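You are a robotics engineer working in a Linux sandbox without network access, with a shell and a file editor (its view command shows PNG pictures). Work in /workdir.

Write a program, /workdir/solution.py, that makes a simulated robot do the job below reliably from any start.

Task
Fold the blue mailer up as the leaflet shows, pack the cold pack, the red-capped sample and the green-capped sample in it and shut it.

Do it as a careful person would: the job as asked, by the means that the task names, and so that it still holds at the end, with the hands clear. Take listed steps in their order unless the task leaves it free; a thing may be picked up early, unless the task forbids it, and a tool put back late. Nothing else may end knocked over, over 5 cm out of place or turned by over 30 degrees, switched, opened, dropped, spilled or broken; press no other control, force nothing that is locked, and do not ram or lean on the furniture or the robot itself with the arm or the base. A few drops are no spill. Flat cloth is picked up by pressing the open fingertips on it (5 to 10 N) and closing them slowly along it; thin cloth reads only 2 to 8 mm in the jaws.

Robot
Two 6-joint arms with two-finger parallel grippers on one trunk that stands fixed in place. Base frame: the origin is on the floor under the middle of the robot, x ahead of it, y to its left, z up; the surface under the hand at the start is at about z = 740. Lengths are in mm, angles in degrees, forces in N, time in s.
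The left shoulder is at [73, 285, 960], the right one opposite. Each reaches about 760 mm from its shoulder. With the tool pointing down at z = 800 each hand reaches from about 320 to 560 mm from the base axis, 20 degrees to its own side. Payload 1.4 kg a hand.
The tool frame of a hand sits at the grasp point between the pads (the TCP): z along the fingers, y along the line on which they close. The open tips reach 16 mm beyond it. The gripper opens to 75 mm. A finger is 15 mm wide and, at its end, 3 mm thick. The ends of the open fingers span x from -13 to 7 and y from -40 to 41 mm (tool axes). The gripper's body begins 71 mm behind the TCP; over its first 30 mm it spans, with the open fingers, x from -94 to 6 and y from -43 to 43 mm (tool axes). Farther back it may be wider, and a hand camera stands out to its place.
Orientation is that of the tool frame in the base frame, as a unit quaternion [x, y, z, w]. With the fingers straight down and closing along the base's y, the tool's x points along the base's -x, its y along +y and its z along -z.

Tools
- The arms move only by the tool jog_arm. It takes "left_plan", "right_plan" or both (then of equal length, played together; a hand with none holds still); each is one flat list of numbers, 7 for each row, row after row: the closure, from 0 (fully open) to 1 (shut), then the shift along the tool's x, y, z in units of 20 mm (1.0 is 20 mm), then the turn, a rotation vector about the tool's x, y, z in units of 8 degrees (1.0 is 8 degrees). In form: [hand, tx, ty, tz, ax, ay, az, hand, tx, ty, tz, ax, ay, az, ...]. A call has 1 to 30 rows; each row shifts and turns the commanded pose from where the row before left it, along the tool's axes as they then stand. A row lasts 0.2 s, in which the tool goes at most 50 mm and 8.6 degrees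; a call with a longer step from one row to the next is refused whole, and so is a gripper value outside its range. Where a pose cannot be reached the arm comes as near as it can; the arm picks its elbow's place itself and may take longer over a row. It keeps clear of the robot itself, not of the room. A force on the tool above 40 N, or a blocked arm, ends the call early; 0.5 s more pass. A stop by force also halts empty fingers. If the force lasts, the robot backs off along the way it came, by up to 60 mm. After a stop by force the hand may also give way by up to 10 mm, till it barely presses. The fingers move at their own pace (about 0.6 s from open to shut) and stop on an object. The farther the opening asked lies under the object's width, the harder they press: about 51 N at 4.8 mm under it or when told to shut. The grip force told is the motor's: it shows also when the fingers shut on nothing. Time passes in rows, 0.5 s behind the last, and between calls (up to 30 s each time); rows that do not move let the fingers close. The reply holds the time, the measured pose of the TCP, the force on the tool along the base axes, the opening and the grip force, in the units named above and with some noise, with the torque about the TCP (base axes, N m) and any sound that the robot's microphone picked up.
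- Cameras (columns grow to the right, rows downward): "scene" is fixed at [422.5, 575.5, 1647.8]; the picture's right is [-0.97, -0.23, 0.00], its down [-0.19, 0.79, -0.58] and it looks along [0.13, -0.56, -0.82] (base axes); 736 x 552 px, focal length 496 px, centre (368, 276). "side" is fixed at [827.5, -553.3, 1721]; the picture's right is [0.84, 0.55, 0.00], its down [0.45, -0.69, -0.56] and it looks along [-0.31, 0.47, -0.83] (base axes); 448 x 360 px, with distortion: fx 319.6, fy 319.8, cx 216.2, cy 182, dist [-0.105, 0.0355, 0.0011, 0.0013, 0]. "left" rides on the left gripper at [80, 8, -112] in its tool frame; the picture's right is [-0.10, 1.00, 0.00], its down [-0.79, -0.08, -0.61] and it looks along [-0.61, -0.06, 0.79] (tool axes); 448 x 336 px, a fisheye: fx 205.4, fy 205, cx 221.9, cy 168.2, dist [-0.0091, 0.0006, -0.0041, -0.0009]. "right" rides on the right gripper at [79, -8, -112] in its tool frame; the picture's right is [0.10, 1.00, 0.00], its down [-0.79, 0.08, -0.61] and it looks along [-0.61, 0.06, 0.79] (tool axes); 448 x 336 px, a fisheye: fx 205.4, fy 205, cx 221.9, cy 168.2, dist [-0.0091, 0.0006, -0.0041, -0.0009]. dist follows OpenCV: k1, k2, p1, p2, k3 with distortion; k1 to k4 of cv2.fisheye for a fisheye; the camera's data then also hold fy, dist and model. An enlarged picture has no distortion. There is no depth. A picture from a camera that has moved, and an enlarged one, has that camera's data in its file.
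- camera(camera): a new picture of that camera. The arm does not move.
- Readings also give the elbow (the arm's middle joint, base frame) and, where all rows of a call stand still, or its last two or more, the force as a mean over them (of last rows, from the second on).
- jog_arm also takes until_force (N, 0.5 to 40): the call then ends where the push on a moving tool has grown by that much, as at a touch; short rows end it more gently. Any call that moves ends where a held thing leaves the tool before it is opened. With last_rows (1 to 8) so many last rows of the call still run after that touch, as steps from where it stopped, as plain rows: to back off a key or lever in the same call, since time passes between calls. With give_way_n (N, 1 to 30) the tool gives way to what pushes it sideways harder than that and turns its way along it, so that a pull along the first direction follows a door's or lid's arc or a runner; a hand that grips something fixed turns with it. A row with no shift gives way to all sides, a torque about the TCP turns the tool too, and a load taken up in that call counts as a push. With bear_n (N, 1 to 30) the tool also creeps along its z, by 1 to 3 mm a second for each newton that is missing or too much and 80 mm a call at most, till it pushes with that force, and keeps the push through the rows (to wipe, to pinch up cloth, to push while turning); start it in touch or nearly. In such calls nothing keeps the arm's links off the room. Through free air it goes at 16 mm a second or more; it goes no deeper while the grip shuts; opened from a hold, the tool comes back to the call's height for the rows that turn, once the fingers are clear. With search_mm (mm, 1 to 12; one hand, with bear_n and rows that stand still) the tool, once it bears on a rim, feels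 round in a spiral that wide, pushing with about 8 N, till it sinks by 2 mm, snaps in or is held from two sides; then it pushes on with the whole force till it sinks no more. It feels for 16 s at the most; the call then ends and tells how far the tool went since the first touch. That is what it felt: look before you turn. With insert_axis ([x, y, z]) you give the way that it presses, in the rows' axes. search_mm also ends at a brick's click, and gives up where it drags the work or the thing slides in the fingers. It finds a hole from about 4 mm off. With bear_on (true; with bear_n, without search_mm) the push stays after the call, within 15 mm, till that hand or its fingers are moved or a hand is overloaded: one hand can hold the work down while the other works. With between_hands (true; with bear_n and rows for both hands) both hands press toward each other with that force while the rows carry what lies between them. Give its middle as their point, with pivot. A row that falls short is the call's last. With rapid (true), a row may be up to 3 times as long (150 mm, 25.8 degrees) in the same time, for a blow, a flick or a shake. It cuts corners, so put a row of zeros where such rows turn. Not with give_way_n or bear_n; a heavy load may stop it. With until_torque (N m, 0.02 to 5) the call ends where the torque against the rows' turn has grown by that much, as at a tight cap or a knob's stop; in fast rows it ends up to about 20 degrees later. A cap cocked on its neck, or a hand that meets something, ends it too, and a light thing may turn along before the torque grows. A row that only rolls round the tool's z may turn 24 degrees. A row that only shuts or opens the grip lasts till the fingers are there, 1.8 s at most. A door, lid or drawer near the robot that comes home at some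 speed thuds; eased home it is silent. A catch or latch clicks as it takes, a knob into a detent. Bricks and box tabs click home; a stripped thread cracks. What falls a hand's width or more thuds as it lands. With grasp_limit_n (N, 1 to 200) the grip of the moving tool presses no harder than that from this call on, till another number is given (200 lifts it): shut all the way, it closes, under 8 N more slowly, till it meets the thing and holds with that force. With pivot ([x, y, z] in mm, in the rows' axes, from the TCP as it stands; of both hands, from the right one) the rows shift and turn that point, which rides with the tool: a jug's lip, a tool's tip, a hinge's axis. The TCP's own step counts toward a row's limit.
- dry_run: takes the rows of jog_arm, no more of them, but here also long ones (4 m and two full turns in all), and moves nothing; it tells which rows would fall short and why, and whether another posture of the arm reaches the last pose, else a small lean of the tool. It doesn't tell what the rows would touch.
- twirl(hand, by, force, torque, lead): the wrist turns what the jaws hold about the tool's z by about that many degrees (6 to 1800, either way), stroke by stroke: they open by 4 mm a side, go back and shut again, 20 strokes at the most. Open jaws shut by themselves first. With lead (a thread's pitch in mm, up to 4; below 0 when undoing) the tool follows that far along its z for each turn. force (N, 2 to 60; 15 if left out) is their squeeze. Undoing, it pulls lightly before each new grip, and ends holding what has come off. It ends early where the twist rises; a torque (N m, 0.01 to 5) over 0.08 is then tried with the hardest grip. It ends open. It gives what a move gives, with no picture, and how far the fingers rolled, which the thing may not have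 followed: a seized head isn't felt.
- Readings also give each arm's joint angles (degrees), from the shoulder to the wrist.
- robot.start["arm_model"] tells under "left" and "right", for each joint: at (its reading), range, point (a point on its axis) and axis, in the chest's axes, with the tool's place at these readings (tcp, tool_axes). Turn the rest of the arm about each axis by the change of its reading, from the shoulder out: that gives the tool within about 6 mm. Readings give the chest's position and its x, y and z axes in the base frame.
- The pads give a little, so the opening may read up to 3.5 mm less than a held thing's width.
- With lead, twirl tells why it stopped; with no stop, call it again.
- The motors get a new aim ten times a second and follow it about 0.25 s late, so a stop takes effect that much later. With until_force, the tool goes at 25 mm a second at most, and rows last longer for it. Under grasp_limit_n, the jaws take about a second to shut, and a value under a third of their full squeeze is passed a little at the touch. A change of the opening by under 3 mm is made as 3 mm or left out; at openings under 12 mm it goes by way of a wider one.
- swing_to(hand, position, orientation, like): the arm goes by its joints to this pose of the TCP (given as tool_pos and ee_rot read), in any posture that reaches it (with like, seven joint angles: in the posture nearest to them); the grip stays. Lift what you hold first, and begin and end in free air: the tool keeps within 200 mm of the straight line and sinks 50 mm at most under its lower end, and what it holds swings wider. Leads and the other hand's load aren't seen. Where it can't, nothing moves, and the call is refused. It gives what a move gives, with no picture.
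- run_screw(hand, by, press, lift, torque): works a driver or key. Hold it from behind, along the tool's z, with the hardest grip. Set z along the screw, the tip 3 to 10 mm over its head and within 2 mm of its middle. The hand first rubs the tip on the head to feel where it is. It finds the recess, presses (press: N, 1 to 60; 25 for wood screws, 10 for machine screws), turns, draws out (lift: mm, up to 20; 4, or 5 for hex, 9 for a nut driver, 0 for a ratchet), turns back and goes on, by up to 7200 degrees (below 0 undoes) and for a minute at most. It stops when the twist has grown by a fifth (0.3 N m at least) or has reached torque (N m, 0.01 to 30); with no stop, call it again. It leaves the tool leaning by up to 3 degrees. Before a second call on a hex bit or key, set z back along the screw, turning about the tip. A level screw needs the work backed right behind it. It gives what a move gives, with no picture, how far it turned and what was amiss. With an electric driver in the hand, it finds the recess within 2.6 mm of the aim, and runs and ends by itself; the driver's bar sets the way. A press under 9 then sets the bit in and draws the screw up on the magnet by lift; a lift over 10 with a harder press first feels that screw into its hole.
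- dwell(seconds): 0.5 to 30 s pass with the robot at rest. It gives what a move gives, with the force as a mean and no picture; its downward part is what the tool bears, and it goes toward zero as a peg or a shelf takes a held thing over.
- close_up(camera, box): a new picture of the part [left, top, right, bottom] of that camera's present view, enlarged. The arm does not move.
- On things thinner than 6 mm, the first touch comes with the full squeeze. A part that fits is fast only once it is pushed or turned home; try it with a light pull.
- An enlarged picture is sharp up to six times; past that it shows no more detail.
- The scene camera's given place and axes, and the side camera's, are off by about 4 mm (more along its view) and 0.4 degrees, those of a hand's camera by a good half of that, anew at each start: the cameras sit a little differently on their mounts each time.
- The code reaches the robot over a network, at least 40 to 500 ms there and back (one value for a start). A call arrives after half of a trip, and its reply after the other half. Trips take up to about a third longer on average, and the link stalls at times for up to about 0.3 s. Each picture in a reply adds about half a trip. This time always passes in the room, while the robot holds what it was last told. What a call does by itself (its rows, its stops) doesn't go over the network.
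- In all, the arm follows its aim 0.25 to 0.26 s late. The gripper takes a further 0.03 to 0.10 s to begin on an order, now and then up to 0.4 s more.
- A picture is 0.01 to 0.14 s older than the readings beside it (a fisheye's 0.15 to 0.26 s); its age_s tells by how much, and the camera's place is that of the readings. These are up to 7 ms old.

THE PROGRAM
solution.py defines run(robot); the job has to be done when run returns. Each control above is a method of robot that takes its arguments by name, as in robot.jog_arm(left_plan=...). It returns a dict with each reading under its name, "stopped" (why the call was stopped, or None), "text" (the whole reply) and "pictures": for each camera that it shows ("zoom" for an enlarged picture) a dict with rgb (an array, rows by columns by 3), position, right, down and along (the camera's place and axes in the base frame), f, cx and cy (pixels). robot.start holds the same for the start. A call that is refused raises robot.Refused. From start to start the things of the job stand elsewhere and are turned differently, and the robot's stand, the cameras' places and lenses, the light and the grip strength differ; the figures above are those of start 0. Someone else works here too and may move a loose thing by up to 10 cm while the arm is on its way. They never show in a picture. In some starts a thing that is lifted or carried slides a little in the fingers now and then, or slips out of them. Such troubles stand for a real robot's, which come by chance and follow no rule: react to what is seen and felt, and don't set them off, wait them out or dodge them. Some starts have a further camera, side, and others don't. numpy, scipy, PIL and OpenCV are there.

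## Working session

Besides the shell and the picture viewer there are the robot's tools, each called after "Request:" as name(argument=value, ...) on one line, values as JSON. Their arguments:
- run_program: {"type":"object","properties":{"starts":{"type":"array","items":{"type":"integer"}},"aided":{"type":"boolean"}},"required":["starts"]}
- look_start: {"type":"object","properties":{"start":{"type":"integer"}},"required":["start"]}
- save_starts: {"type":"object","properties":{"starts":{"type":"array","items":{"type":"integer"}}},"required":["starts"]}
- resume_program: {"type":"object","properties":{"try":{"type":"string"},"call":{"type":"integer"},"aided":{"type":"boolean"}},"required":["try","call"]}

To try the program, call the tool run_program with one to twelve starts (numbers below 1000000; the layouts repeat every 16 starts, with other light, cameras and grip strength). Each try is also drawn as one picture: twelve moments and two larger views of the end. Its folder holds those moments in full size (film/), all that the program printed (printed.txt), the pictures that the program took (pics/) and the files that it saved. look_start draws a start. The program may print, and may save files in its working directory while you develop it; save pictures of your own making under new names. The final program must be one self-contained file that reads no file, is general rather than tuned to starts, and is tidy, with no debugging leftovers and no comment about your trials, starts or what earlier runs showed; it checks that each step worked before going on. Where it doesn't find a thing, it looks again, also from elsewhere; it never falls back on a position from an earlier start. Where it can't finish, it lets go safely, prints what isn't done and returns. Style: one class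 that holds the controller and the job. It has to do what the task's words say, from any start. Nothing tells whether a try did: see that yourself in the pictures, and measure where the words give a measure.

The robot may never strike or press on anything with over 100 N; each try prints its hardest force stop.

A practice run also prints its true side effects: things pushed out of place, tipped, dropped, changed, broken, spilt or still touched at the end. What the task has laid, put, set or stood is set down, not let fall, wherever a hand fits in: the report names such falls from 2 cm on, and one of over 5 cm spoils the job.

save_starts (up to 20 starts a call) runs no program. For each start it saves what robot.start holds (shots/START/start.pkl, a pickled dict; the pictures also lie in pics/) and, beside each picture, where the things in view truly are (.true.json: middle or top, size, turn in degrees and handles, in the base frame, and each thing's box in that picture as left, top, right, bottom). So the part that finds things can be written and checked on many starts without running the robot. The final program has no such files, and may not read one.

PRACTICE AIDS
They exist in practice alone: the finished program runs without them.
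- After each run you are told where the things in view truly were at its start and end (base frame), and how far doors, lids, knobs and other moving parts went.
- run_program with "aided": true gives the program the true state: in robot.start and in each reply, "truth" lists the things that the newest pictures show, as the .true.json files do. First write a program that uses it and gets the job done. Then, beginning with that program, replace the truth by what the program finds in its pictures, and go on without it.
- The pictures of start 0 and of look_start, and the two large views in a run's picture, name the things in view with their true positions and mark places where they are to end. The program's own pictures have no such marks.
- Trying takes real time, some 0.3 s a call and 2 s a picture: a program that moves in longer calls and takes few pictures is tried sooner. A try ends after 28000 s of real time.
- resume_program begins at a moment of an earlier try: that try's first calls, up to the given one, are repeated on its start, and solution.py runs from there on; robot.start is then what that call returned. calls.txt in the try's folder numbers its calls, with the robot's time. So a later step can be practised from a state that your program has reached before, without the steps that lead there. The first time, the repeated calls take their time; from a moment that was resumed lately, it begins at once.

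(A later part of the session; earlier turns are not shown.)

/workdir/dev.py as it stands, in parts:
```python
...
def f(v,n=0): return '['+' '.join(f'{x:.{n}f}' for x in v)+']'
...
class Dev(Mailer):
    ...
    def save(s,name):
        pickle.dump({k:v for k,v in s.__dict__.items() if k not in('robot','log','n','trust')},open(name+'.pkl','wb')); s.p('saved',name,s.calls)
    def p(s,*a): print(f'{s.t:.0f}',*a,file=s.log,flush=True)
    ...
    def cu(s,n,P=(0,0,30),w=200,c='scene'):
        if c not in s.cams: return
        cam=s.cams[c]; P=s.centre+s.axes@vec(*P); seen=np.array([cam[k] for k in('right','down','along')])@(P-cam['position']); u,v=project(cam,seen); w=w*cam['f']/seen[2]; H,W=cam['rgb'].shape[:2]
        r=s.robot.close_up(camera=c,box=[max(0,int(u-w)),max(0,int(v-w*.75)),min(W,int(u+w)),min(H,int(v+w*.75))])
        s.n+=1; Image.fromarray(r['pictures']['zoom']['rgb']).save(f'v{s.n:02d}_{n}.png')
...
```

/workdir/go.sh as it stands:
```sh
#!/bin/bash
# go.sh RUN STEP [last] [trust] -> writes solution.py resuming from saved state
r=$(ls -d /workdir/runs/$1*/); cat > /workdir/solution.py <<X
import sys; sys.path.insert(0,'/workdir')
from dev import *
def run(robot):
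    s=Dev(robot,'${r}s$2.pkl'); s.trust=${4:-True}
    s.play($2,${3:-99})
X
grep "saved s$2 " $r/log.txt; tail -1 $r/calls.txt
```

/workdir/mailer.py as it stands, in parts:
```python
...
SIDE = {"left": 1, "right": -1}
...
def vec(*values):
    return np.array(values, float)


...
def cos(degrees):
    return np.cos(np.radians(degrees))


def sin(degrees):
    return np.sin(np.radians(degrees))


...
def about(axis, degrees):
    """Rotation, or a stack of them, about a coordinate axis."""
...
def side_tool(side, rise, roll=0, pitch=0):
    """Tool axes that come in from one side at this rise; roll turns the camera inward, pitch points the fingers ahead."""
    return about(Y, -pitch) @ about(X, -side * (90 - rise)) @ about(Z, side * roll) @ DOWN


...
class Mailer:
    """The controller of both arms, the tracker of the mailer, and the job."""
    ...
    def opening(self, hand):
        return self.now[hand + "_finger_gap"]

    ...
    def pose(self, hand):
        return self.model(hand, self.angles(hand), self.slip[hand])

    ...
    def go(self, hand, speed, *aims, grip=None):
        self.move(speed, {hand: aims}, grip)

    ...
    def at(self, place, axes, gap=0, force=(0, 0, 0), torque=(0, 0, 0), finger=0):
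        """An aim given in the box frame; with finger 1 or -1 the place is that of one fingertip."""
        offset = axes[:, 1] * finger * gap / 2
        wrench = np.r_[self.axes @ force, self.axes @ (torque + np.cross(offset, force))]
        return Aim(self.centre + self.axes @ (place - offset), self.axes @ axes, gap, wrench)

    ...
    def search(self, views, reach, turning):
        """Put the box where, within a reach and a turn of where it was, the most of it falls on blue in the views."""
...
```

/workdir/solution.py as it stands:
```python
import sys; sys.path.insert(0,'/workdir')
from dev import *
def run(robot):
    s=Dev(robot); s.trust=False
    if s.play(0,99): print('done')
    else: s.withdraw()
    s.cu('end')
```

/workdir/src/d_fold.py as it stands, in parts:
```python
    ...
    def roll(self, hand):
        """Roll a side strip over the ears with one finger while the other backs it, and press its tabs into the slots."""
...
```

View /workdir/runs/103_start217/v28_fail.png

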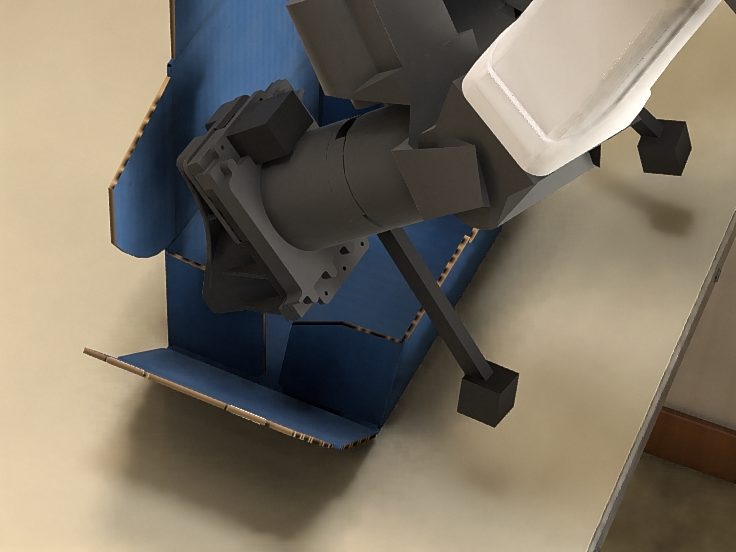

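```bash
cd /workdir; cat > latchstat.py <<'E'
import glob,re,sys
for d in sorted(glob.glob('runs/*/log.txt')):
    if int(d[5:8])<int(sys.argv[1]): continue
    L=open(d).read().split('\n'); on=False; out=[]; cur=None
    for i,l in enumerate(L):
        if '==== 6' in l: on=True
        if '==== 7' in l or 'FAIL' in l: on=False
        if not on: continue
        if 'roll/travel' in l or ('travel' in l and 'roll' in l and cur is None):
            cur=dict(h=re.search(r' ([lr])\[',l)[1],n=0,click=None,t=0,i=0); out.append(cur)
        if cur is None: continue
        m=re.search(r' '+cur['h']+r't=(\d+)',l)
        if m and not cur['click']: cur['t']=int(m[1])
        m=re.search(r' '+cur['h']+r'i=(\d+)',l)
        if m and not cur['click']: cur['i']=int(m[1])
        if 'click' in l and not cur['click']:
            nx=L[i+1]; cur['click']=(cur['n'],cur['t'],cur['i'],re.sub(r'^\d+ ','',nx)[:90])
        if ' wait 3' in l and not cur['click']: cur['n']+=1
    for c in out: print(d[5:-8],c['h'],c['click'] or ('none',c['n'],c['t']))
E
python3 latchstat.py 89
```

```text
089_start0 l (0, 74, 104, 'roll/latch l[10 91 13] e[-0 -2 -1] g14 F[0 0 -10] lt=80 li=99')
089_start0 r (0, 68, 109, 'wait 4 [8.9 8.9] rt=84 ri=96')
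089_start10 r (0, 76, 104, 'roll/latch r[10 -98 8] e[-0 -3 -6] g9 F[0 0 -24] N[2 4 26] rt=80 ri=100')
089_start10 l (0, 74, 106, 'wait 4 [9.4 8.5] lt=80 li=100')
089_start2 l (0, 78, 103, 'roll/latch l[6 100 3] e[-4 5 -11] g9 F[0 0 -37] N[0 -2 32] lt=80 li=100')
089_start2 r (0, 70, 109, 'roll/latch r[13 -97 15] e[3 -2 1] g9 F[0 0 -10] rt=81 ri=99')
090_start10 r (1, 71, 108, 'roll/latch r[8 -98 9] e[-2 -3 -5] g11 F[0 0 -26] N[1 2 23] rt=81 ri=99')
090_start10 l (1, 72, 108, 'roll/latch l[10 97 10] e[-0 2 -4] g12 F[0 0 -26] N[-0 -0 25] B=89 lt=90 li=89 box[420 65 7')
092_start1 r (0, 78, 101, 'wait 3 [2.1 12.2] rt=80 ri=99')
092_start1 l (0, 74, 106, 'roll/latch l[6 94 10] e[-4 -0 -4] g12 F[0 0 -20] N[2 1 18] lt=90 li=90')
092_start3 l (1, 73, 108, 'roll/latch l[11 98 11] e[1 4 -3] g12 F[0 0 -26] N[-1 1 25] lt=81 li=98')
092_start3 r (0, 87, 79, 'roll/latch l[12 91 16] e[2 -3 2] g9 F[-0 -2 0] r[15 -97 16] e[5 -3 6] g14 lt=88 rt=81 ri=9')
092_start4 r (2, 75, 105, 'roll/latch r[3 -99 2] e[-7 -5 -12] g11 F[0 0 -31] N[0 3 26] rt=84 ri=97')
092_start4 l (0, 76, 104, 'roll/latch l[8 96 13] e[-2 2 -1] g12 F[0 0 -20] N[2 -1 20] lt=90 li=89')
092_start5 l (7, 70, 110, 'roll/latch l[10 98 11] e[-0 4 -3] g12 F[0 0 -26] N[1 -0 23] lt=82 li=98')
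092_start5 r (0, 71, 109, 'roll/latch r[11 -95 11] e[1 -1 -3] g12 F[0 0 -20] N[2 1 18] rt=90 ri=90')
094_start11 r (1, 74, 106, 'roll/latch r[11 -97 11] e[1 -3 -3] g12 F[0 0 -26] N[-1 1 24] rt=83 ri=98')
094_start11 l (0, 71, 109, 'roll/latch l[8 97 12] e[-2 3 -2] g12 F[0 0 -20] N[0 1 22] lt=90 li=90 box[415 54 742 -5 0]')
094_start7 r (1, 74, 106, 'roll/latch r[10 -99 9] e[-0 -4 -5] g12 F[0 0 -26] N[-1 1 23] rt=82 ri=98')
094_start7 l (3, 74, 106, 'roll/latch l[17 98 15] e[7 4 1] g12 F[0 0 -20] N[2 -0 17] lt=86 li=93')
094_start8 r (2, 75, 106, 'roll/latch r[2 -98 0] e[-8 -4 -14] g11 F[0 0 -31] N[2 3 24] rt=84 ri=96')
094_start8 l (1, 72, 108, 'roll/latch l[10 98 10] e[0 3 -4] g12 F[0 0 -26] N[2 -1 23] lt=81 li=98')
094_start9 r (3, 72, 109, 'roll/latch r[11 -95 14] e[1 -0 -0] g12 F[0 0 -20] N[-0 1 20] rt=80 ri=99')
094_start9 l (2, 69, 110, 'roll/latch l[4 98 4] e[-6 4 -10] g12 F[0 0 -31] N[4 -1 25] lt=91 li=89 box[421 53 742 -3 0')
095_start0 l (1, 73, 108, 'roll/latch l[9 98 10] e[-1 4 -4] g12 F[0 0 -26] N[-2 0 25] lt=83 li=97')
095_start0 r (0, 83, 84, 'roll/latch l[13 92 16] e[1 -1 2] g9 F[0 -2 0] r[16 -95 17] e[6 -2 7] g14 rt=81 ri=98')
095_start12 l (2, 75, 106, 'roll/latch l[6 101 3] e[-4 7 -11] g12 F[0 0 -31] N[-1 -1 26] lt=88 li=93')
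095_start12 r (1, 76, 104, 'roll/latch r[8 -96 10] e[-2 -2 -4] g12 F[0 0 -26] N[2 0 24] li=91 rt=90 ri=89')
095_start13 l (1, 75, 105, 'roll/latch l[8 98 9] e[-2 4 -5] g12 F[0 0 -26] N[1 -0 25] lt=81 li=98')
095_start13 r (0, 74, 107, 'roll/latch r[10 -94 12] e[0 0 -2] g12 F[0 0 -20] N[2 0 18] rt=90 ri=90')
097_start15 r (0, 75, 104, 'wait 3 [2.0 11.7] rt=80 ri=99')
097_start15 l (0, 73, 106, 'roll/latch l[8 96 10] e[-2 2 -4] g12 F[0 0 -20] N[3 -2 16] lt=85 li=95')
097_start19 l (3, 78, 101, 'wait 3 [11.5 1.9] lt=80 li=99')
097_start19 r (0, 74, 107, 'roll/latch r[11 -94 12] e[1 0 -2] g12 F[0 0 -20] N[2 1 18] rt=89 ri=90')
097_start20 r (1, 76, 105, 'roll/latch r[6 -97 7] e[-4 -2 -7] g12 F[0 0 -26] N[3 2 24] rt=82 ri=98')
097_start20 l (0, 76, 104, 'roll/latch l[9 97 12] e[-1 3 -2] g12 F[0 0 -20] N[0 0 22] lt=90 li=89')
097_start26 r (1, 74, 107, 'roll/latch r[7 -99 8] e[-3 -5 -6] g12 F[0 0 -26] N[-1 1 24] rt=82 ri=98')
097_start26 l (2, 75, 106, 'roll/latch l[8 98 8] e[-2 4 -6] g12 F[0 0 -31] N[2 1 24] lt=83 li=97')
101_start203 r (1, 73, 108, 'roll/latch r[10 -98 12] e[-0 -4 -2] g12 F[0 0 -26] N[-0 0 25] rt=80 ri=99')
101_start203 l (0, 88, 78, 'roll/latch l[16 96 16] e[6 3 6] g14 r[12 -91 16] e[3 2 2] g9 F[0 2 0] lt=81 li=99')
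101_start209 r (0, 75, 105, 'roll/latch r[12 -95 15] e[2 -0 1] g12 F[0 0 -20] N[-2 -2 20] rt=82 ri=98')
101_start209 l (0, 72, 109, 'roll/latch l[9 95 11] e[-1 0 -3] g12 F[0 0 -20] N[4 1 18] lt=90 li=89')
101_start212 r (0, 69, 111, 'roll/latch r[8 -96 7] e[-2 -2 -7] g11 F[0 0 -20] N[4 3 19] rt=90 ri=89')
101_start212 l (0, 72, 107, 'roll/latch l[9 96 12] e[-1 2 -2] g12 F[0 0 -20] N[0 -0 20] lt=90 li=89')
101_start215 r (0, 74, 106, 'roll/latch r[12 -98 12] e[2 -4 -2] g12 F[0 0 -20] N[2 0 20] rt=80 ri=99')
101_start215 l (3, 74, 106, 'roll/latch l[10 98 13] e[0 4 -1] g12 F[0 0 -20] N[1 -1 20] lt=88 li=91')
101_start216 r (2, 77, 104, 'roll/latch r[1 -96 1] e[-9 -1 -13] g12 F[0 0 -31] N[1 4 25] rt=83 ri=96')
101_start216 l (0, 73, 106, 'roll/latch l[8 95 10] e[-2 1 -4] g12 F[0 0 -20] N[2 -1 17] lt=90 li=89 box[424 74 742 -3 0')
101_start218 r (0, 75, 105, 'roll/latch r[11 -95 11] e[1 -1 -3] g11 F[0 0 -20] N[2 2 17] rt=84 ri=96')
101_start218 l (1, 76, 105, 'roll/latch l[7 96 9] e[-3 2 -5] g12 F[0 0 -26] N[-0 0 24] lt=90 li=90')
103_start206 r (2, 77, 104, 'roll/latch r[7 -99 3] e[-3 -5 -11] g12 F[0 0 -31] N[1 2 24] rt=84 ri=96')
103_start206 l (0, 76, 104, 'roll/latch l[6 96 9] e[-4 2 -5] g12 F[0 0 -20] N[2 -1 18] lt=90 li=89')
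103_start208 l (1, 72, 108, 'roll/latch l[7 98 9] e[-3 4 -5] g12 F[0 0 -26] N[0 -1 25] lt=82 li=98')
103_start208 r (1, 72, 108, 'roll/latch r[8 -98 9] e[-2 -4 -5] g12 F[0 0 -26] N[2 2 23] rt=83 ri=97')
103_start210 l (1, 74, 106, 'roll/latch l[8 98 8] e[-2 4 -6] g12 F[0 0 -26] N[0 -2 22] lt=82 li=98')
103_start210 r (0, 72, 108, 'roll/latch r[10 -96 11] e[0 -2 -3] g12 F[0 0 -20] N[2 2 17] rt=88 ri=91')
103_start211 l (1, 70, 110, 'roll/latch l[9 99 11] e[-1 4 -3] g12 F[0 0 -26] N[-1 0 25] lt=84 li=97')
103_start211 r (0, 89, 77, 'roll/latch l[10 91 15] e[-0 -3 1] g9 F[-0 -2 0] r[15 -95 16] e[5 -2 6] g14 rt=80 ri=99 box')
103_start213 l (1, 76, 104, 'roll/latch l[10 99 10] e[0 5 -4] g12 F[0 0 -26] N[0 -0 24] lt=84 li=96')
103_start213 r (0, 72, 108, 'roll/latch r[7 -97 10] e[-3 -3 -4] g11 F[0 0 -20] N[2 2 17] rt=87 ri=92')
103_start217 r ('none', 18, 67)
```

```bash
cd /workdir; ./go.sh 103_start217 6 6 False; grep -n "" runs/103_start217/calls.txt | sed -n 274,300p | cut -c1-150; cat src/a_geometry.py
```

```text
614 saved s6 274
375 824.2 s close_up
274:274 614.3 s camera
275:275 618.4 s jog_arm
276:276 622.3 s jog_arm
277:277 628.1 s jog_arm
278:278 629.2 s jog_arm
279:279 630.3 s jog_arm
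280:280 632.3 s jog_arm
281:281 633.7 s jog_arm
282:282 636.1 s jog_arm
283:283 637.0 s jog_arm
284:284 638.4 s jog_arm
285:285 642.1 s dwell
286:286 643.5 s jog_arm
287:287 644.4 s jog_arm
288:288 645.9 s jog_arm
289:289 649.6 s dwell
290:290 650.7 s jog_arm
291:291 652.2 s jog_arm
292:292 653.6 s jog_arm
293:293 657.3 s dwell
294:294 661.5 s jog_arm
295:295 662.6 s jog_arm
296:296 664.2 s jog_arm
297:297 666.5 s jog_arm
298:298 668.0 s jog_arm
299:299 669.4 s jog_arm
300:300 673.2 s dwell
"""Fold the blue mailer, pack the cold pack and both samples in it, and shut it.

Lengths are in mm, angles in degrees, forces in N and torques in N mm. The box frame has its origin on the table under
the middle of the mailer's floor, x toward the lid, y to the left and z up. The arms are soft, so each aim carries the
wrench that the hand is to exert there, and the command is set beyond the aim by as much as that wrench bends the arm.
"""
import re
from collections import namedtuple
from contextlib import suppress
from functools import lru_cache, partial
from operator import itemgetter

import cv2
import numpy as np
from numpy.linalg import norm
from scipy.optimize import least_squares
from scipy.spatial import cKDTree
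from scipy.spatial.transform import Rotation

HANDS = ("left", "right")
SIDE = {"left": 1, "right": -1}
OTHER = {"left": "right", "right": "left"}
TABLE = 740.0
Aim = namedtuple("Aim", "tip axes gap wrench", defaults=(0, np.zeros(6)))


def vec(*values):
    return np.array(values, float)


def unit(v):
    return v / (norm(v, axis=-1, keepdims=True) + 1e-12)


def dot(a, b):
    return np.sum(a * b, -1)


def cos(degrees):
    return np.cos(np.radians(degrees))


def sin(degrees):
    return np.sin(np.radians(degrees))


def turn(v):
    """Rotation matrix of a rotation vector in degrees."""
    return cv2.Rodrigues(np.radians(v))[0]


def turn_of(R):
    """Rotation vector, in degrees, of a matrix or a stack of them."""
    return np.degrees(Rotation.from_matrix(R).as_rotvec())


def about(axis, degrees):
    """Rotation, or a stack of them, about a coordinate axis."""
    i, j = (axis + 1) % 3, (axis + 2) % 3
    R = np.zeros(np.shape(degrees) + (3, 3))
    R[..., axis, axis] = 1
    R[..., i, i] = R[..., j, j] = cos(degrees)
    R[..., j, i], R[..., i, j] = sin(degrees), -sin(degrees)
    return R


def apply(R, v):
    return (R @ np.asarray(v, float)[..., None])[..., 0]


def between(make, *keys):
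    """The aims that a function makes of values running evenly from each key to the next."""
    keys = np.array(keys, float)
    return [make(*(a + (b - a) * t)) for a, b in zip(keys, keys[1:]) for t in np.linspace(0, 1, 6)[1:]]


X, Y, Z = 0, 1, 2
AHEAD, LEFT, UP = np.eye(3)
DOWN = np.diag([-1.0, 1.0, -1.0])
TIP = vec(0, 0, 16)

# The arm with its upper arm upright and its forearm and tool pointing ahead.
JOINT_AXES = (Z, Y, Y, Y, Z, X)
LINKS = vec([20, 0, 41], [0, 0, 264], [245, 0, 60], [74, 0, 0], [35.3, 0, 0], [131, 0, -44])
FLANGE = vec([0, 0, 1], [0, 1, 0], [-1, 0, 0])
LOW, HIGH = vec(-148, -88, -88, -88, -88, -118), vec(148, 118, 85, 88, 88, 118)
STIFFNESS = np.radians(vec(80, 80, 80, 10, 10, 10) * 1000)
# An arm's errors: joint offsets, shift and turn of its base, shift and turn of its camera, wrist sag and backlash.
USUAL_ERRORS = np.r_[np.zeros(18), .6, .18, .05, .08]
ERROR_SPREAD = np.r_[[3] * 6, [6] * 3, [1] * 3, [4] * 3, [.3] * 3, .4, .06, .04, .04]
BACKLASH = [19, 20, 20, 21, 21, 21]
USUAL_FRICTION = vec(.22, .9, .55, .5, .5, .45)
# The hand's corners must stay ahead of the trunk's beam or above it, and away from the shoulder.
BEAM_FRONT, BEAM_TOP, SHOULDER_RADIUS = 186, 892, 95
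SHOULDER = {hand: vec(60, 300 * SIDE[hand], 960) for hand in HANDS}
CORNERS = vec([0, -35, 0], [0, 35, 0], [82, 0, -130], *[[x, y, -90] for x in (-94, 6) for y in (-43, 43)])

# Where the box stands best for folding (to either side of the middle) and for shutting.
WORK_PLACE, SHUT_PLACE = vec(415, 60), vec(450, -25)
# The things to pack: length, width and height.
PACK, RED, GREEN = "cold pack", "red-capped sample", "green-capped sample"
SIZES = {PACK: (90, 52, 16), RED: (88, 46, 17), GREEN: (88, 46, 17)}
CARRIER = {PACK: "left", RED: "right", GREEN: "right"}
CARRY_PITCH, GRIP = 27, vec(-7, 0, 7)
SEEN = .52
# The words on their labels: middle, length and height.
LABELS = {PACK: (("COLD", 0, 13, 68, 17.5), ("PACK", 0, -13.3, 66, 17)),
          RED: (("SAMPLE", -8, 11.3, 43, 8), ("HAND", -8, 0, 31, 8), ("PUMP", -8, -11.3, 31, 8)),
          GREEN: (("SAMPLE", -8, 11.3, 43, 8), ("ELECTRIC", -8, 0, 43, 6.5), ("PUMP", -8, -11.3, 31, 8))}

# Postures from which a hand overlooks the box, and those from which it views the flat blank: the place in the box frame
# (y toward the hand's own side), rise, roll and pitch.
PARKED, LOOKOUT = (0, 285, 150, 55, -10, 30), (-40, 235, 210, 65, 10, 20)
POSTURES = ((-40, 130, 130, 85, -20, 10), (-90, 170, 80, 60, 0, 10), (-70, 40, 100, 80, 0, 0), (-110, 30, 110, 65, -80, 10),
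            (10, 90, 120, 85, 35, 10), (-80, 90, 100, 90, 0, 30), (20, 230, 90, 80, -50, 15), (-60, 40, 170, 70, -70, 30),
            (0, -10, 100, 70, 15, 5), (50, 150, 90, 60, -25, 0), (-80, 150, 150, 50, 0, 20), (-10, 290, 100, 90, -70, 20))


def forward(hand, q):
    """Nominal tool place and axes at joint angles (or a stack of them), with each joint's place and axis."""
    p, R, joints = SHOULDER[hand] - LINKS[0, 2] * UP + 0 * q[..., :3], np.eye(3), []
    for i, axis in enumerate(JOINT_AXES):
        R = R @ about(axis, q[..., i])
        joints.append((p, R[..., axis]))
        p = p + R @ LINKS[i]
    return p, R @ FLANGE, joints


def inverse(hand, p, R):
    """Nominal joint angles of a tool pose (or a stack of them), and by how many degrees they keep within reach."""
    wrist = p - apply(R, (44, 0, 166.3)) - SHOULDER[hand]
    yaw = np.degrees(np.arctan2(wrist[..., 1], wrist[..., 0]))
    M = about(Z, -yaw) @ R @ FLANGE.T
    pitch = (np.degrees(np.arctan2(-M[..., 2, 0], M[..., 0, 0])) + 115) % 360 - 115
    sway = np.degrees(np.arcsin(np.clip(M[..., 1, 0], -1, 1)))
    roll = np.degrees(np.arctan2(-M[..., 1, 2], M[..., 1, 1]))
    out, up = norm(wrist[..., :2], axis=-1) - 20 - 74 * cos(pitch), wrist[..., 2] + 74 * sin(pitch)
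    upper, fore = norm(LINKS[1]), norm(LINKS[2])
    stretch = (out ** 2 + up ** 2 - upper ** 2 - fore ** 2) / (2 * upper * fore)
    bend = np.degrees(np.arccos(np.clip(stretch, -1, 1)))
    shoulder = np.degrees(np.arctan2(out, up) - np.arctan2(fore * sin(bend), upper + fore * cos(bend)))
    elbow = bend - np.degrees(np.arctan2(LINKS[2, 0], LINKS[2, 2]))
    q = np.stack([yaw, shoulder, elbow, pitch - shoulder - elbow, sway, roll], -1)
    room = np.minimum(np.minimum(q - LOW, HIGH - q).min(-1), bend - 12 - 500 * np.maximum(stretch - 1, 0))
    return q, room


def levers(hand, q):
    """Torque at each joint for each unit of force and torque at the fingertips."""
    p, R, joints = forward(hand, q)
    tip = p + apply(R, TIP)
    return np.stack([np.concatenate([np.cross(axis, tip - place), axis], -1) for place, axis in joints], -2)


def sag(hand, q):
    """How the gripper's weight loads the wrist's joints."""
    p, R, joints = forward(hand, q)
    weight, load = p + apply(R, (-40, 0, -90)), np.zeros(q.shape)
    for i in (3, 4):
        load[..., i] = dot(np.cross(weight - joints[i][0], -UP), joints[i][1]) / 150
    return load


def tool(along, camera):
    """Tool axes with the fingers along one direction and the camera toward another."""
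    z = unit(vec(*along))
    x = unit(vec(*camera) - z * (vec(*camera) @ z))
    return np.array([x, np.cross(z, x), z]).T


def side_tool(side, rise, roll=0, pitch=0):
    """Tool axes that come in from one side at this rise; roll turns the camera inward, pitch points the fingers ahead."""
    return about(Y, -pitch) @ about(X, -side * (90 - rise)) @ about(Z, side * roll) @ DOWN


def extent(R, direction):
    """How far the shut fingertips stand out from their middle in a direction."""
    return 5.75 * abs(R[:, 0] @ direction) + 2 * abs(R[:, 1] @ direction)


@lru_cache(None)
def hand_balls(hand, gap):
    """The gripper as balls (x, y, z, radius) in tool axes, from the fingertips."""
    balls = [(x, y, -90, 13) for x in np.linspace(-84, -4, 6) for y in np.linspace(-33, 33, 5)]
    balls += [(-44, 0, z, 30) for z in range(-116, -190, -18)]
    balls += [(x, 8 * SIDE[hand], -130, 7) for x in range(-10, 70, 10)] + [(82, 8 * SIDE[hand], -130, 17)]
    for back in (1, 7, 14, 22, 31, 41, 51, 61, 70):
        blade, half = np.interp(back, (0, 51, 61, 68), (-5.5, -52, -70, -95)), np.interp(back, (0, 29, 71), (1.5, 3, 11.5))
        for x in np.linspace(blade + half, 6 - half, 2 + int(-blade / 11)):
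            balls += [(x, finger * (gap / 2 + half), -back, half) for finger in (1, -1)]
    return np.array(balls)


# The blank as it lies flat: each panel's parent, its crease (a point and the axis) and its outline, counterclockwise.
PANELS = {
    "floor": (None, None, None, [(-61.5, -98.3), (61.5, -98.3), (61.5, 98.3), (-61.5, 98.3)]),
    "front": ("floor", (-61.5, 0), (0, 1), [(-61.5, 95.6), (-134.4, 95.6), (-134.4, 11), (-126.6, 7.8), (-123.4, 0),
                                            (-126.6, -7.8), (-134.4, -11), (-134.4, -95.6), (-61.5, -95.6)]),
    "back": ("floor", (61.5, 0), (0, -1), [(61.5, -95.6), (134.5, -95.6), (134.5, 95.6), (61.5, 95.6)]),
    "lid": ("back", (134.5, 0), (0, -1), [(134.5, -88), (255.5, -88), (255.5, 88), (134.5, 88)]),
    "tuck": ("lid", (255.5, 0), (0, -1), [(255.5, -83.6), (300, -83.6), (316, -77), (322.4, -61), (322.4, 61), (316, 77),
                                          (300, 83.6), (255.5, 83.6)]),
    **{(name, side): (parent if parent in ("floor", "front", "back", "lid") else (parent, side), (0, y * side), (side, 0),
                      [(u, v * side) for u, v in outline[::side]])
       for side in (1, -1) for name, parent, y, outline in (
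           ("front ear", "front", 95, [(-65, 95), (-69, 152.4), (-116, 152.4), (-130.4, 127.6), (-132.8, 95)]),
           ("back ear", "back", 95, [(132.8, 95), (130.4, 127.6), (116, 152.4), (69, 152.4), (65, 95)]),
           ("wing", "lid", 88, [(248.8, 88), (226.8, 152.4), (189.6, 152.4), (167, 135.6), (151, 119.6), (142, 105.6),
                                (138.4, 88)]),
           ("outer", "floor", 98.3, [(62.8, 98.3), (62.8, 171.3), (-62.8, 171.3), (-62.8, 98.3)]),
           ("top", "outer", 171.3, [(60, 171.3), (60, 178), (-60, 178), (-60, 171.3)]),
           ("inner", "top", 178, [(59, 178), (56, 250), (44, 250), (44, 253), (21, 253), (21, 250), (-21, 250), (-21, 253),
                                  (-44, 253), (-44, 250), (-56, 250), (-59, 178)]))}}
NAMES = list(PANELS)
CHART_CORNER = vec(-140, -260)


def lie(panel, folds):
    """Rotation and shift that take a panel's middle plane from the flat blank to its place in the box frame."""
    parent, point, axis, _ = PANELS[panel]
    if parent is None:
        return np.eye(3), vec(0, 0, 1.5)
    R, shift = lie(parent, folds)
    Q, point = turn(vec(*axis, 0) * folds.get(panel, 0)), vec(*point, 0)
    return R @ Q, shift + R @ (point - Q @ point)


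def folded(folds):
    """The rotations and the shifts of all panels."""
    return tuple(map(np.array, zip(*(lie(panel, folds) for panel in NAMES))))


def crease(stiffness, angle, rest=0):
    """Torque that holds a crease at an angle."""
    return stiffness * max(0, min(angle - rest, .38 * angle + 3.5))


def chart():
    """A map of the flat blank, in millimetres, of the panel that each point belongs to."""
    owner = np.full((520, 470), -1, np.int16)
    for k, panel in enumerate(NAMES):
        cv2.fillPoly(owner, [np.round((PANELS[panel][3] - CHART_CORNER - .5) * 8).astype(np.int32)], k, shift=3)
    return owner


CHART = chart()


def owner(points):
    cell = np.clip(points[..., :2] - CHART_CORNER, 0, (469, 519)).astype(int)
    return CHART[cell[..., 1], cell[..., 0]]


def rims(spacing=7):
    """Points along all outlines: their panels, places, outward directions, and whether the card is cut there."""
    found = []
    for k, panel in enumerate(NAMES):
        corners = [vec(*corner, 0) for corner in PANELS[panel][3]]
        joined = [i for i, name in enumerate(NAMES) if name == PANELS[panel][0] or PANELS[name][0] == panel]
        for a, b in zip(corners, corners[1:] + corners[:1]):
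            count, out = round(norm(b - a) / spacing), unit(np.cross(b - a, UP))
            for i in range(count):
                point = a + (b - a) * (i + .5) / count
                found.append((k, point, out, owner(point + 2 * out) not in joined))
    return tuple(map(np.array, zip(*found)))


RIM_PANEL, RIM_POINT, RIM_OUT, RIM_CUT = rims()
FACE_POINT = np.array([p for p in np.mgrid[-131:322:9, -247:250:9, 0:1].reshape(3, -1).T if owner(p) >= 0], float)
FACE_PANEL = owner(FACE_POINT)


def first_hit(eye, points, turns, shifts):
    """Where the rays from an eye to points first meet a panel, as a share of the way there; infinite if nowhere."""
    start, way = np.einsum("kji,kj->ki", turns, eye - shifts)[:, None], (points - eye) @ turns
    share = -start[..., 2] / (way[..., 2] + 1e-9)
    met = (owner(start + share[..., None] * way) == np.arange(len(NAMES))[:, None]) & (share > 0)
    return np.where(met, share, np.inf).min(0)


def footprint(name):
    """Points that cover a thing's place on the table, from its middle."""
    return np.mgrid[-.5:.5:13j, -.5:.5:7j, 0:1].reshape(3, -1).T * SIZES[name]


@lru_cache(None)
def lettering(name):
    """A thing's label as a picture, two cells to the millimetre."""
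    sheet = np.zeros((241, 241), np.float32)
    for word, u, v, length, height in LABELS[name]:
        letters = cv2.putText(np.zeros((120, 700), np.uint8), word, (20, 100), cv2.FONT_HERSHEY_SIMPLEX, 3, 1, 12)
        left, top, wide, high = cv2.boundingRect(letters)
        letters = cv2.resize(np.float32(letters[top:top + high, left:left + wide])[::-1], (round(2 * length), round(2 * height)),
                             interpolation=cv2.INTER_AREA)
        left, top = round(120.5 + 2 * u - length), round(120.5 + 2 * v - height)
        sheet[top:top + len(letters), left:left + len(letters.T)] = letters
    return cv2.GaussianBlur(sheet, (0, 0), 2.2)


@lru_cache(None)
def stencils(name, yaw):
    """Weights, 2 mm to the cell, for a thing's shape against its surroundings, its colour, its label and its lettering."""
    u, v = np.tensordot(about(Z, -yaw)[:2, :2], np.mgrid[-60:61:2, -60:61:2][::-1], 1)
    length, width, _ = SIZES[name]

    def block(start, end, half, more=0):
        return np.clip((np.minimum(np.minimum(u - start, end - u), half - abs(v)) + more) / 3 + .5, 0, 1)

    parts = [(-length / 2, length / 2, width / 2)] if name == PACK else [(-length / 2, 26, width / 2), (26, length / 2, 10)]
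    shape, wider = (np.max([block(*part, more) for part in parts], 0) for more in (0, 6))
    mark = block(*parts[-1], -2)
    label = block(-39, 39, 24) if name == PACK else block(-35, 19, 18)
    letters = sample(lettering(name), np.stack([u, v], -1) * 2 + 120)
    letters = (letters - np.average(letters, weights=label)) * label
    return np.float32([shape / shape.sum() - .8 * (wider - shape) / (wider - shape).sum(), mark / mark.sum(),
                       label / label.sum(), letters / norm(letters) / np.sqrt(label.sum())])


def project(lens, seen):
    """Pixels of points given in a camera's axes."""
    if lens.get("model") == "fisheye":
        radius = norm(seen[..., :2], axis=-1) + 1e-9
        angle = np.minimum(np.arctan2(radius, seen[..., 2]), 1.6)
        scale = angle * np.polyval([*lens["dist"][::-1], 1], angle ** 2) / radius
    else:
        scale = 1 / np.maximum(seen[..., 2], 1)
    return seen[..., :2] * scale[..., None] * (lens["f"], lens.get("fy", lens["f"])) + (lens["cx"] - .5, lens["cy"] - .5)


def sample(image, pixels):
    """An image's values at rows of pixels; zero outside it."""
    return cv2.remap(image, pixels.astype(np.float32), None, cv2.INTER_LINEAR)
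```

```bash
cd /workdir; cat > xl.py <<'E'
from dev import *
class XL(Dev):
    def until(s,done,act,failure,tries=3):
        if 'click' in failure: return
        super().until(done,act,failure,tries)
    def st(s,hand,tag):
        sd=SIDE[hand]; t=s.tf; p=s.pose(hand)[0]
        s.p('   ',tag,f"o={t['outer',sd]:.1f} t={t['top',sd]:.1f} i={t['inner',sd]:.1f} sum={t['outer',sd]+t['top',sd]+t['inner',sd]:.1f}",'tab y %.1f'%(98.3+73*cos(t['outer',sd])+6.7*cos(t['outer',sd]+t['top',sd])+75*cos(t['outer',sd]+t['top',sd]+t['inner',sd])),'z %.1f'%(1.5+73*sin(t['outer',sd])+6.7*sin(t['outer',sd]+t['top',sd])+75*sin(t['outer',sd]+t['top',sd]+t['inner',sd])),f(s.now[hand+'_force']),f(s.now[hand+'_ft_torque'],2),f((p-s.centre)@s.axes,1),f'g{s.opening(hand):.1f}',s.sounds)
    def ast(s,hand,height,gap,press=0,x=10,pitch=35,inward=0,dy=0,tilt=0):
        side=SIDE[hand]; R=about(X,-side*tilt)@side_tool(side,90,pitch=pitch); F=vec(0,-side*inward,-press)
        return s.at((x,(100.3-max(gap,11)/2+dy)*side,height),R,gap,F,np.cross(R@(6,0,-80),F))
    def move(s,*a,**k): Mailer.move(s,*a,**k)
    def wait(s,t): Mailer.wait(s,t)
E
cat > solution.py <<'E'
import sys; sys.path.insert(0,'/workdir')
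from xl import *
def run(robot):
    s=XL(robot,'/workdir/runs/103_start217/s6.pkl'); h=s.far
    s.roll(h)
    for gap in (26,14): s.go(h,30,s.ast(h,10,gap),grip=200); s.st(h,f'gap {gap}')
    s.save('a')
    for press in (10,20,26,31,35,38):
        for gap in (13,7,12):
            s.go(h,30,s.ast(h,14,gap,press)); s.st(h,f'p{press} g{gap}')
        s.wait(2); s.st(h,'wait')
        if 'click' in s.sounds: break
    s.cu('end',(0,-90,40),110)
E
cat > lt.sh <<'E'
#!/bin/bash
d=$(ls -dt /workdir/runs/*/ | head -1); echo $d; cut -c1-${1:-200} $d/log.txt
E
chmod +x lt.sh
```

```text
(no output)
```

Request:
resume_program(try="103_start217", call=274, aided=true)

```text
start 217: the program ran to its end; ended at 647 s after 16 calls; force stops 0; side effects: lab box left back ear is still touched; lab box right side is still touched; lab box right roll is still touched; picture: runs/104_start217/film.png
truly, at the start (base frame, mm): blue mailer middle [387.0, 33.0, 741.0], turned -93.0 degrees; cold pack middle [384.0, 458.0, 748.0], turned -11.0 degrees; blue mailer inside top [391.0, 33.0, 743.0], turned -93.0 degrees; red-capped sample middle [359.0, -348.0, 748.0], turned 94.0 degrees; green-capped sample middle [499.0, -268.0, 748.0], turned -7.0 degrees; blue mailer right front ear middle [285.0, -85.0, 741.0], turned to -0.0 degrees (shut 90.0, open 0.0); blue mailer front wall middle [289.0, 38.0, 741.0], turned to 0.0 degrees (shut 90.0, open 0.0); blue mailer right wall top middle [379.0, -141.0, 741.0], turned to 0.0 degrees (shut 90.0, open 0.0); blue mailer left front ear middle [296.0, 160.0, 741.0], turned to -0.0 degrees (shut 90.0, open 0.0); blue mailer right outer wall middle [381.0, -101.0, 741.0], turned to 0.0 degrees (shut 90.0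, open 0.0); blue mailer right inner wall middle [377.0, -180.0, 741.0], turned to 0.0 degrees (shut 90.0, open 0.0); blue mailer left outer wall middle [393.0, 168.0, 741.0], turned to 0.0 degrees (shut 90.0, open 0.0); blue mailer right back ear middle [478.0, -93.0, 741.0], turned to 0.0 degrees (shut 90.0, open 0.0); blue mailer left wall top middle [394.0, 208.0, 741.0], turned to 0.0 degrees (shut 90.0, open 0.0); blue mailer left inner wall middle [396.0, 247.0, 741.0], turned to 0.0 degrees (shut 90.0, open 0.0); blue mailer back wall middle [485.0, 29.0, 741.0], turned to -0.0 degrees (shut 90.0, open 0.0)
truly, at the end (base frame, mm): blue mailer middle [419.0, 55.0, 741.0], turned -93.0 degrees; cold pack middle [384.0, 458.0, 748.0], turned -11.0 degrees; blue mailer inside top [423.0, 55.0, 743.0], turned -93.0 degrees; red-capped sample middle [359.0, -348.0, 748.0], turned 94.0 degrees; green-capped sample middle [499.0, -268.0, 748.0], turned -7.0 degrees; blue mailer right outer wall middle [413.0, -43.0, 778.0], turned to 90.2 degrees (shut 90.0, open 0.0); blue mailer right inner wall middle [413.0, -36.0, 779.0], turned to 94.5 degrees (shut 90.0, open 0.0); blue mailer left back ear middle [459.0, 149.0, 778.0], turned to 88.6 degrees (shut 90.0, open 0.0); blue mailer right back ear middle [448.0, -42.0, 778.0], turned to 89.8 degrees (shut 90.0, open 0.0); blue mailer right front ear middle [378.0, -37.0, 778.0], turned to 89.8 degrees (shut 90.0, open 0.0); blue mailer right wall top middle [413.0, -39.0, 815.0], turned to 85.9 degrees (shut 90.0, open 0.0); blue mailer left outer wall middle [426.0, 182.0, 765.0], turned to 40.1 degrees (shut 90.0, open 0.0); blue mailer left front ear middle [389.0, 155.0, 778.0], turned to 84.5 degrees (shut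 90.0, open 0.0); blue mailer left wall top middle [428.0, 212.0, 791.0], turned to 2.5 degrees (shut 90.0, open 0.0); blue mailer left lid wing middle [491.0, 166.0, 874.0], turned to 0.2 degrees (shut 90.0, open 0.0); blue mailer left inner wall middle [429.0, 237.0, 821.0], turned to 7.8 degrees (shut 90.0, open 0.0)
truly, parts that move: blue mailer right front ear turns from 90 (shut) to 0 (open) degrees: -0 at the start, -19.3 to 161.4 on the way, 89.8 at the end; blue mailer front wall turns from 90 (shut) to 0 (open) degrees: 0 at the start, 0 to 143.5 on the way, 84.6 at the end; blue mailer right wall top turns from 90 (shut) to 0 (open) degrees: 0 at the start, -0.2 to 85.9 on the way, 85.9 at the end; blue mailer left front ear turns from 90 (shut) to 0 (open) degrees: -0 at the start, -22.2 to 153.9 on the way, 84.5 at the end; blue mailer right outer wall turns from 90 (shut) to 0 (open) degrees: 0 at the start, 0 to 90.4 on the way, 90.2 at the end; blue mailer right inner wall turns from 90 (shut) to 0 (open) degrees: 0 at the start, -3.8 to 135.2 on the way, 94.5 at the end; blue mailer left outer wall turns from 90 (shut) to 0 (open) degrees: 0 at the start, 0 to 83.2 on the way, 40.1 at the end; blue mailer right back ear turns from 90 (shut) to 0 (open) degrees: 0 at the start, 0 to 154.4 on the way, 89.8 at the end
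```

```bash
cd /workdir; ./lt.sh
```

```text
/workdir/runs/104_start217/
630     gap 26 o=90.3 t=31.3 i=131.0 sum=252.6 tab y 72.0 z 8.6 [1 3 6] [-0.36 0.38 -0.31] [11.2 -84.4 19.3] g26.7 
631 >> stopped in row 1 (right hand): the held thing left the tool; the commanded pose is now the measured one
633     gap 14 o=90.3 t=53.1 i=121.7 sum=265.1 tab y 86.1 z 3.8 [-5 -3 6] [0.02 -0.07 -0.05] [12.4 -91.0 18.3] g13.9 
633 saved a 281
635     p10 g13 o=90.2 t=57.2 i=118.4 sum=265.8 tab y 86.9 z 3.3 [-2 -0 12] [-0.02 0.22 -0.07] [11.7 -91.6 17.4] g13.4 
636     p10 g7 o=90.3 t=62.3 i=117.5 sum=270.1 tab y 92.1 z 2.6 [-2 -1 12] [0.08 0.01 0.08] [11.6 -94.0 16.5] g8.5 
637     p10 g12 o=90.1 t=61.7 i=115.6 sum=267.4 tab y 88.9 z 2.7 [-0 0 11] [-0.12 0.20 -0.05] [11.7 -93.4 16.3] g11.8 
640     wait o=90.1 t=62.0 i=115.4 sum=267.5 tab y 89.0 z 2.7 [-0 -0 12] [-0.10 0.33 -0.08] [11.7 -93.4 16.3] g11.8 
641     p20 g13 o=89.8 t=69.5 i=108.4 sum=267.7 tab y 89.3 z 1.9 [-1 -1 21] [-0.05 0.78 -0.06] [10.5 -94.2 15.0] g11.6 
642     p20 g7 o=89.9 t=73.4 i=106.7 sum=270.0 tab y 92.0 z 1.4 [-1 1 20] [-0.04 0.51 0.11] [10.2 -94.8 14.4] g9.0 
644 >> heard: click, click
644     p20 g12 o=90.2 t=85.3 i=95.0 sum=270.5 tab y 92.0 z 0.0 [0 1 20] [0.00 0.68 -0.06] [10.6 -94.3 12.9] g12.0 heard: click, click
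646     wait o=90.2 t=85.8 i=94.6 sum=270.6 tab y 92.1 z -0.0 [-1 -0 20] [-0.01 0.66 -0.05] [10.5 -94.3 12.9] g12.0 heard: click, click
```

```bash
cd /workdir; cat > solution.py <<'E'
import sys; sys.path.insert(0,'/workdir')
from xl import *
def run(robot):
    s=XL(robot,'/workdir/runs/104_start217/a.pkl'); h=s.far
    s.go(h,30,s.ast(h,14,14,6)); s.st(h,'p6 g14')
    s.go(h,30,s.ast(h,14,0,6),grip=5); s.st(h,'p6 grip5'); s.wait(1); s.st(h,'wait')
    for press in (10,14,18,22,26,31):
        s.go(h,30,s.ast(h,14,0,press)); s.st(h,f'p{press}')
        s.wait(1); s.st(h,'wait')
        if 'click' in s.sounds: break
E
head -3 runs/104_start217/calls.txt; tail -3 runs/104_start217/calls.txt
```

```text
1 0.2 s camera
2 0.5 s camera
3 3.8 s jog_arm
288 643.8 s jog_arm
289 646.5 s dwell
290 646.7 s close_up
```

Request:
resume_program(try="104_start217", call=281, aided=true)

```text
start 217: the program ran to its end; ended at 654 s after 15 calls; force stops 0; side effects: lab box left back ear is still touched; lab box right side is still touched; lab box right inner is still touched; lab box right roll is still touched; picture: runs/105_start217/film.png
truly, at the start (base frame, mm): blue mailer middle [387.0, 33.0, 741.0], turned -93.0 degrees; cold pack middle [384.0, 458.0, 748.0], turned -11.0 degrees; blue mailer inside top [391.0, 33.0, 743.0], turned -93.0 degrees; red-capped sample middle [359.0, -348.0, 748.0], turned 94.0 degrees; green-capped sample middle [499.0, -268.0, 748.0], turned -7.0 degrees; blue mailer right front ear middle [285.0, -85.0, 741.0], turned to -0.0 degrees (shut 90.0, open 0.0); blue mailer front wall middle [289.0, 38.0, 741.0], turned to 0.0 degrees (shut 90.0, open 0.0); blue mailer right wall top middle [379.0,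 -141.0, 741.0], turned to 0.0 degrees (shut 90.0, open 0.0); blue mailer left front ear middle [296.0, 160.0, 741.0], turned to -0.0 degrees (shut 90.0, open 0.0); blue mailer right outer wall middle [381.0, -101.0, 741.0], turned to 0.0 degrees (shut 90.0, open 0.0); blue mailer right inner wall middle [377.0, -180.0, 741.0], turned to 0.0 degrees (shut 90.0, open 0.0); blue mailer left outer wall middle [393.0, 168.0, 741.0], turned to 0.0 degrees (shut 90.0, open 0.0); blue mailer right back ear middle [478.0, -93.0, 741.0], turned to 0.0 degrees (shut 90.0, open 0.0); blue mailer left wall top middle [394.0, 208.0, 741.0], turned to 0.0 degrees (shut 90.0, open 0.0); blue mailer left inner wall middle [396.0, 247.0, 741.0], turned to 0.0 degrees (shut 90.0, open 0.0); blue mailer back wall middle [485.0, 29.0, 741.0], turned to -0.0 degrees (shut 90.0, open 0.0)
truly, at the end (base frame, mm): blue mailer middle [419.0, 56.0, 741.0], turned -93.0 degrees; cold pack middle [384.0, 458.0, 748.0], turned -11.0 degrees; red-capped sample middle [359.0, -348.0, 748.0], turned 94.0 degrees; green-capped sample middle [499.0, -268.0, 748.0], turned -7.0 degrees; blue mailer right outer wall middle [413.0, -42.0, 778.0], turned to 90.3 degrees (shut 90.0, open 0.0); blue mailer right inner wall middle [413.0, -36.0, 782.0], turned to 118.2 degrees (shut 90.0, open 0.0); blue mailer left back ear middle [459.0, 149.0, 778.0], turned to 88.8 degrees (shut 90.0, open 0.0); blue mailer right front ear middle [376.0, -36.0, 779.0], turned to 89.9 degrees (shut 90.0, open 0.0); blue mailer right wall top middle [413.0, -38.0, 816.0], turned to 61.5 degrees (shut 90.0, open 0.0); blue mailer left outer wall middle [426.0, 182.0, 765.0], turned to 40.1 degrees (shut 90.0, open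 0.0); blue mailer left front ear middle [387.0, 156.0, 779.0], turned to 84.5 degrees (shut 90.0, open 0.0); blue mailer left wall top middle [428.0, 213.0, 791.0], turned to 2.5 degrees (shut 90.0, open 0.0); blue mailer left lid wing middle [491.0, 166.0, 875.0], turned to 0.2 degrees (shut 90.0, open 0.0); blue mailer left inner wall middle [430.0, 238.0, 821.0], turned to 7.8 degrees (shut 90.0, open 0.0); blue mailer back wall middle [481.0, 52.0, 778.0], turned to 88.2 degrees (shut 90.0, open 0.0); blue mailer front wall middle [354.0, 60.0, 778.0], turned to 84.7 degrees (shut 90.0, open 0.0)
truly, parts that move: blue mailer right front ear turns from 90 (shut) to 0 (open) degrees: -0 at the start, -0 to 90.2 on the way, 89.9 at the end; blue mailer front wall turns from 90 (shut) to 0 (open) degrees: 0 at the start, 0 to 84.7 on the way, 84.7 at the end; blue mailer right wall top turns from 90 (shut) to 0 (open) degrees: 0 at the start, 0 to 61.5 on the way, 61.5 at the end; blue mailer left front ear turns from 90 (shut) to 0 (open) degrees: -0 at the start, -0 to 84.6 on the way, 84.5 at the end; blue mailer right outer wall turns from 90 (shut) to 0 (open) degrees: 0 at the start, 0 to 90.4 on the way, 90.3 at the end; blue mailer right inner wall turns from 90 (shut) to 0 (open) degrees: 0 at the start, 0 to 135.2 on the way, 118.2 at the end; blue mailer left outer wall turns from 90 (shut) to 0 (open) degrees: 0 at the start, 0 to 40.2 on the way, 40.1 at the end; blue mailer right back ear turns from 90 (shut) to 0 (open) degrees: 0 at the start, 0 to 90.1 on the way, 89.9 at the end
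```

```bash
cd /workdir; ./lt.sh
```

```text
/workdir/runs/105_start217/
634     p6 g14 o=90.3 t=53.2 i=121.7 sum=265.2 tab y 86.3 z 3.7 [-1 1 9] [-0.04 0.17 -0.02] [12.2 -91.0 18.0] g13.9 
635     p6 grip5 o=90.4 t=57.2 i=121.0 sum=268.6 tab y 90.3 z 3.1 [-1 -1 6] [-0.09 0.01 -0.09] [11.9 -92.9 17.1] g10.4 
637     wait o=90.4 t=58.7 i=120.8 sum=269.9 tab y 91.9 z 2.9 [0 2 7] [-0.16 0.12 0.08] [12.2 -93.6 17.2] g8.7 
638     p10 o=90.4 t=59.0 i=120.6 sum=270.0 tab y 92.0 z 2.9 [-1 0 14] [-0.10 0.43 0.07] [11.8 -93.7 17.3] g8.7 
640     wait o=90.4 t=59.3 i=120.3 sum=270.0 tab y 92.0 z 2.9 [-0 0 13] [-0.16 0.35 0.03] [11.7 -93.7 17.3] g8.7 
641     p14 o=90.3 t=59.5 i=120.1 sum=269.9 tab y 92.0 z 2.9 [0 1 17] [-0.12 0.38 -0.02] [11.3 -94.0 16.8] g8.7 
643     wait o=90.3 t=59.7 i=119.9 sum=269.9 tab y 92.0 z 2.8 [-1 2 17] [-0.16 0.27 0.01] [11.3 -94.1 16.7] g8.7 
644     p18 o=90.3 t=59.9 i=119.8 sum=270.0 tab y 92.1 z 2.8 [-1 -0 20] [-0.08 0.41 0.10] [10.8 -94.1 16.1] g8.7 
646     wait o=90.3 t=60.1 i=119.5 sum=269.9 tab y 92.0 z 2.8 [-3 -2 21] [-0.03 0.37 0.12] [10.8 -94.2 16.0] g8.7 
647     p22 o=90.3 t=60.3 i=119.4 sum=270.0 tab y 92.1 z 2.8 [-2 0 24] [-0.10 0.33 0.02] [9.3 -95.9 14.6] g8.7 
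649     wait o=90.3 t=60.5 i=119.1 sum=269.9 tab y 91.9 z 2.8 [-2 -0 24] [-0.11 0.43 0.09] [9.3 -96.0 14.4] g8.7 
650     p26 o=90.3 t=60.7 i=119.0 sum=270.0 tab y 92.1 z 2.7 [-2 -2 26] [0.08 0.57 0.10] [6.6 -98.9 9.9] g8.7 
652     wait o=90.3 t=60.9 i=118.8 sum=270.0 tab y 92.0 z 2.7 [-0 -1 26] [0.05 0.49 0.09] [6.9 -98.5 10.2] g8.7 
653     p31 o=90.3 t=61.1 i=118.6 sum=270.0 tab y 92.0 z 2.7 [-2 -0 31] [0.07 0.62 0.15] [5.8 -99.2 9.1] g8.7 
654     wait o=90.3 t=61.5 i=118.2 sum=270.0 tab y 92.0 z 2.7 [-2 -1 30] [0.10 0.57 0.13] [5.8 -99.4 9.0] g8.7 
```

```bash
cd /workdir; cat > solution.py <<'E'
import sys; sys.path.insert(0,'/workdir')
from xl import *
def run(robot):
    s=XL(robot,'/workdir/runs/104_start217/a.pkl'); h=s.far
    s.go(h,30,s.ast(h,14,14,6)); s.st(h,'p6 g14')
    s.go(h,30,s.ast(h,14,10.2,6)); s.st(h,'p6 10.2'); s.wait(1); s.st(h,'wait')
    for press in (10,14,18,22,26,31):
        s.go(h,30,s.ast(h,14,10.2,press)); s.st(h,f'p{press}')
        s.wait(1); s.st(h,'wait')
        if 'click' in s.sounds: break
E
```

```text
(no output)
```

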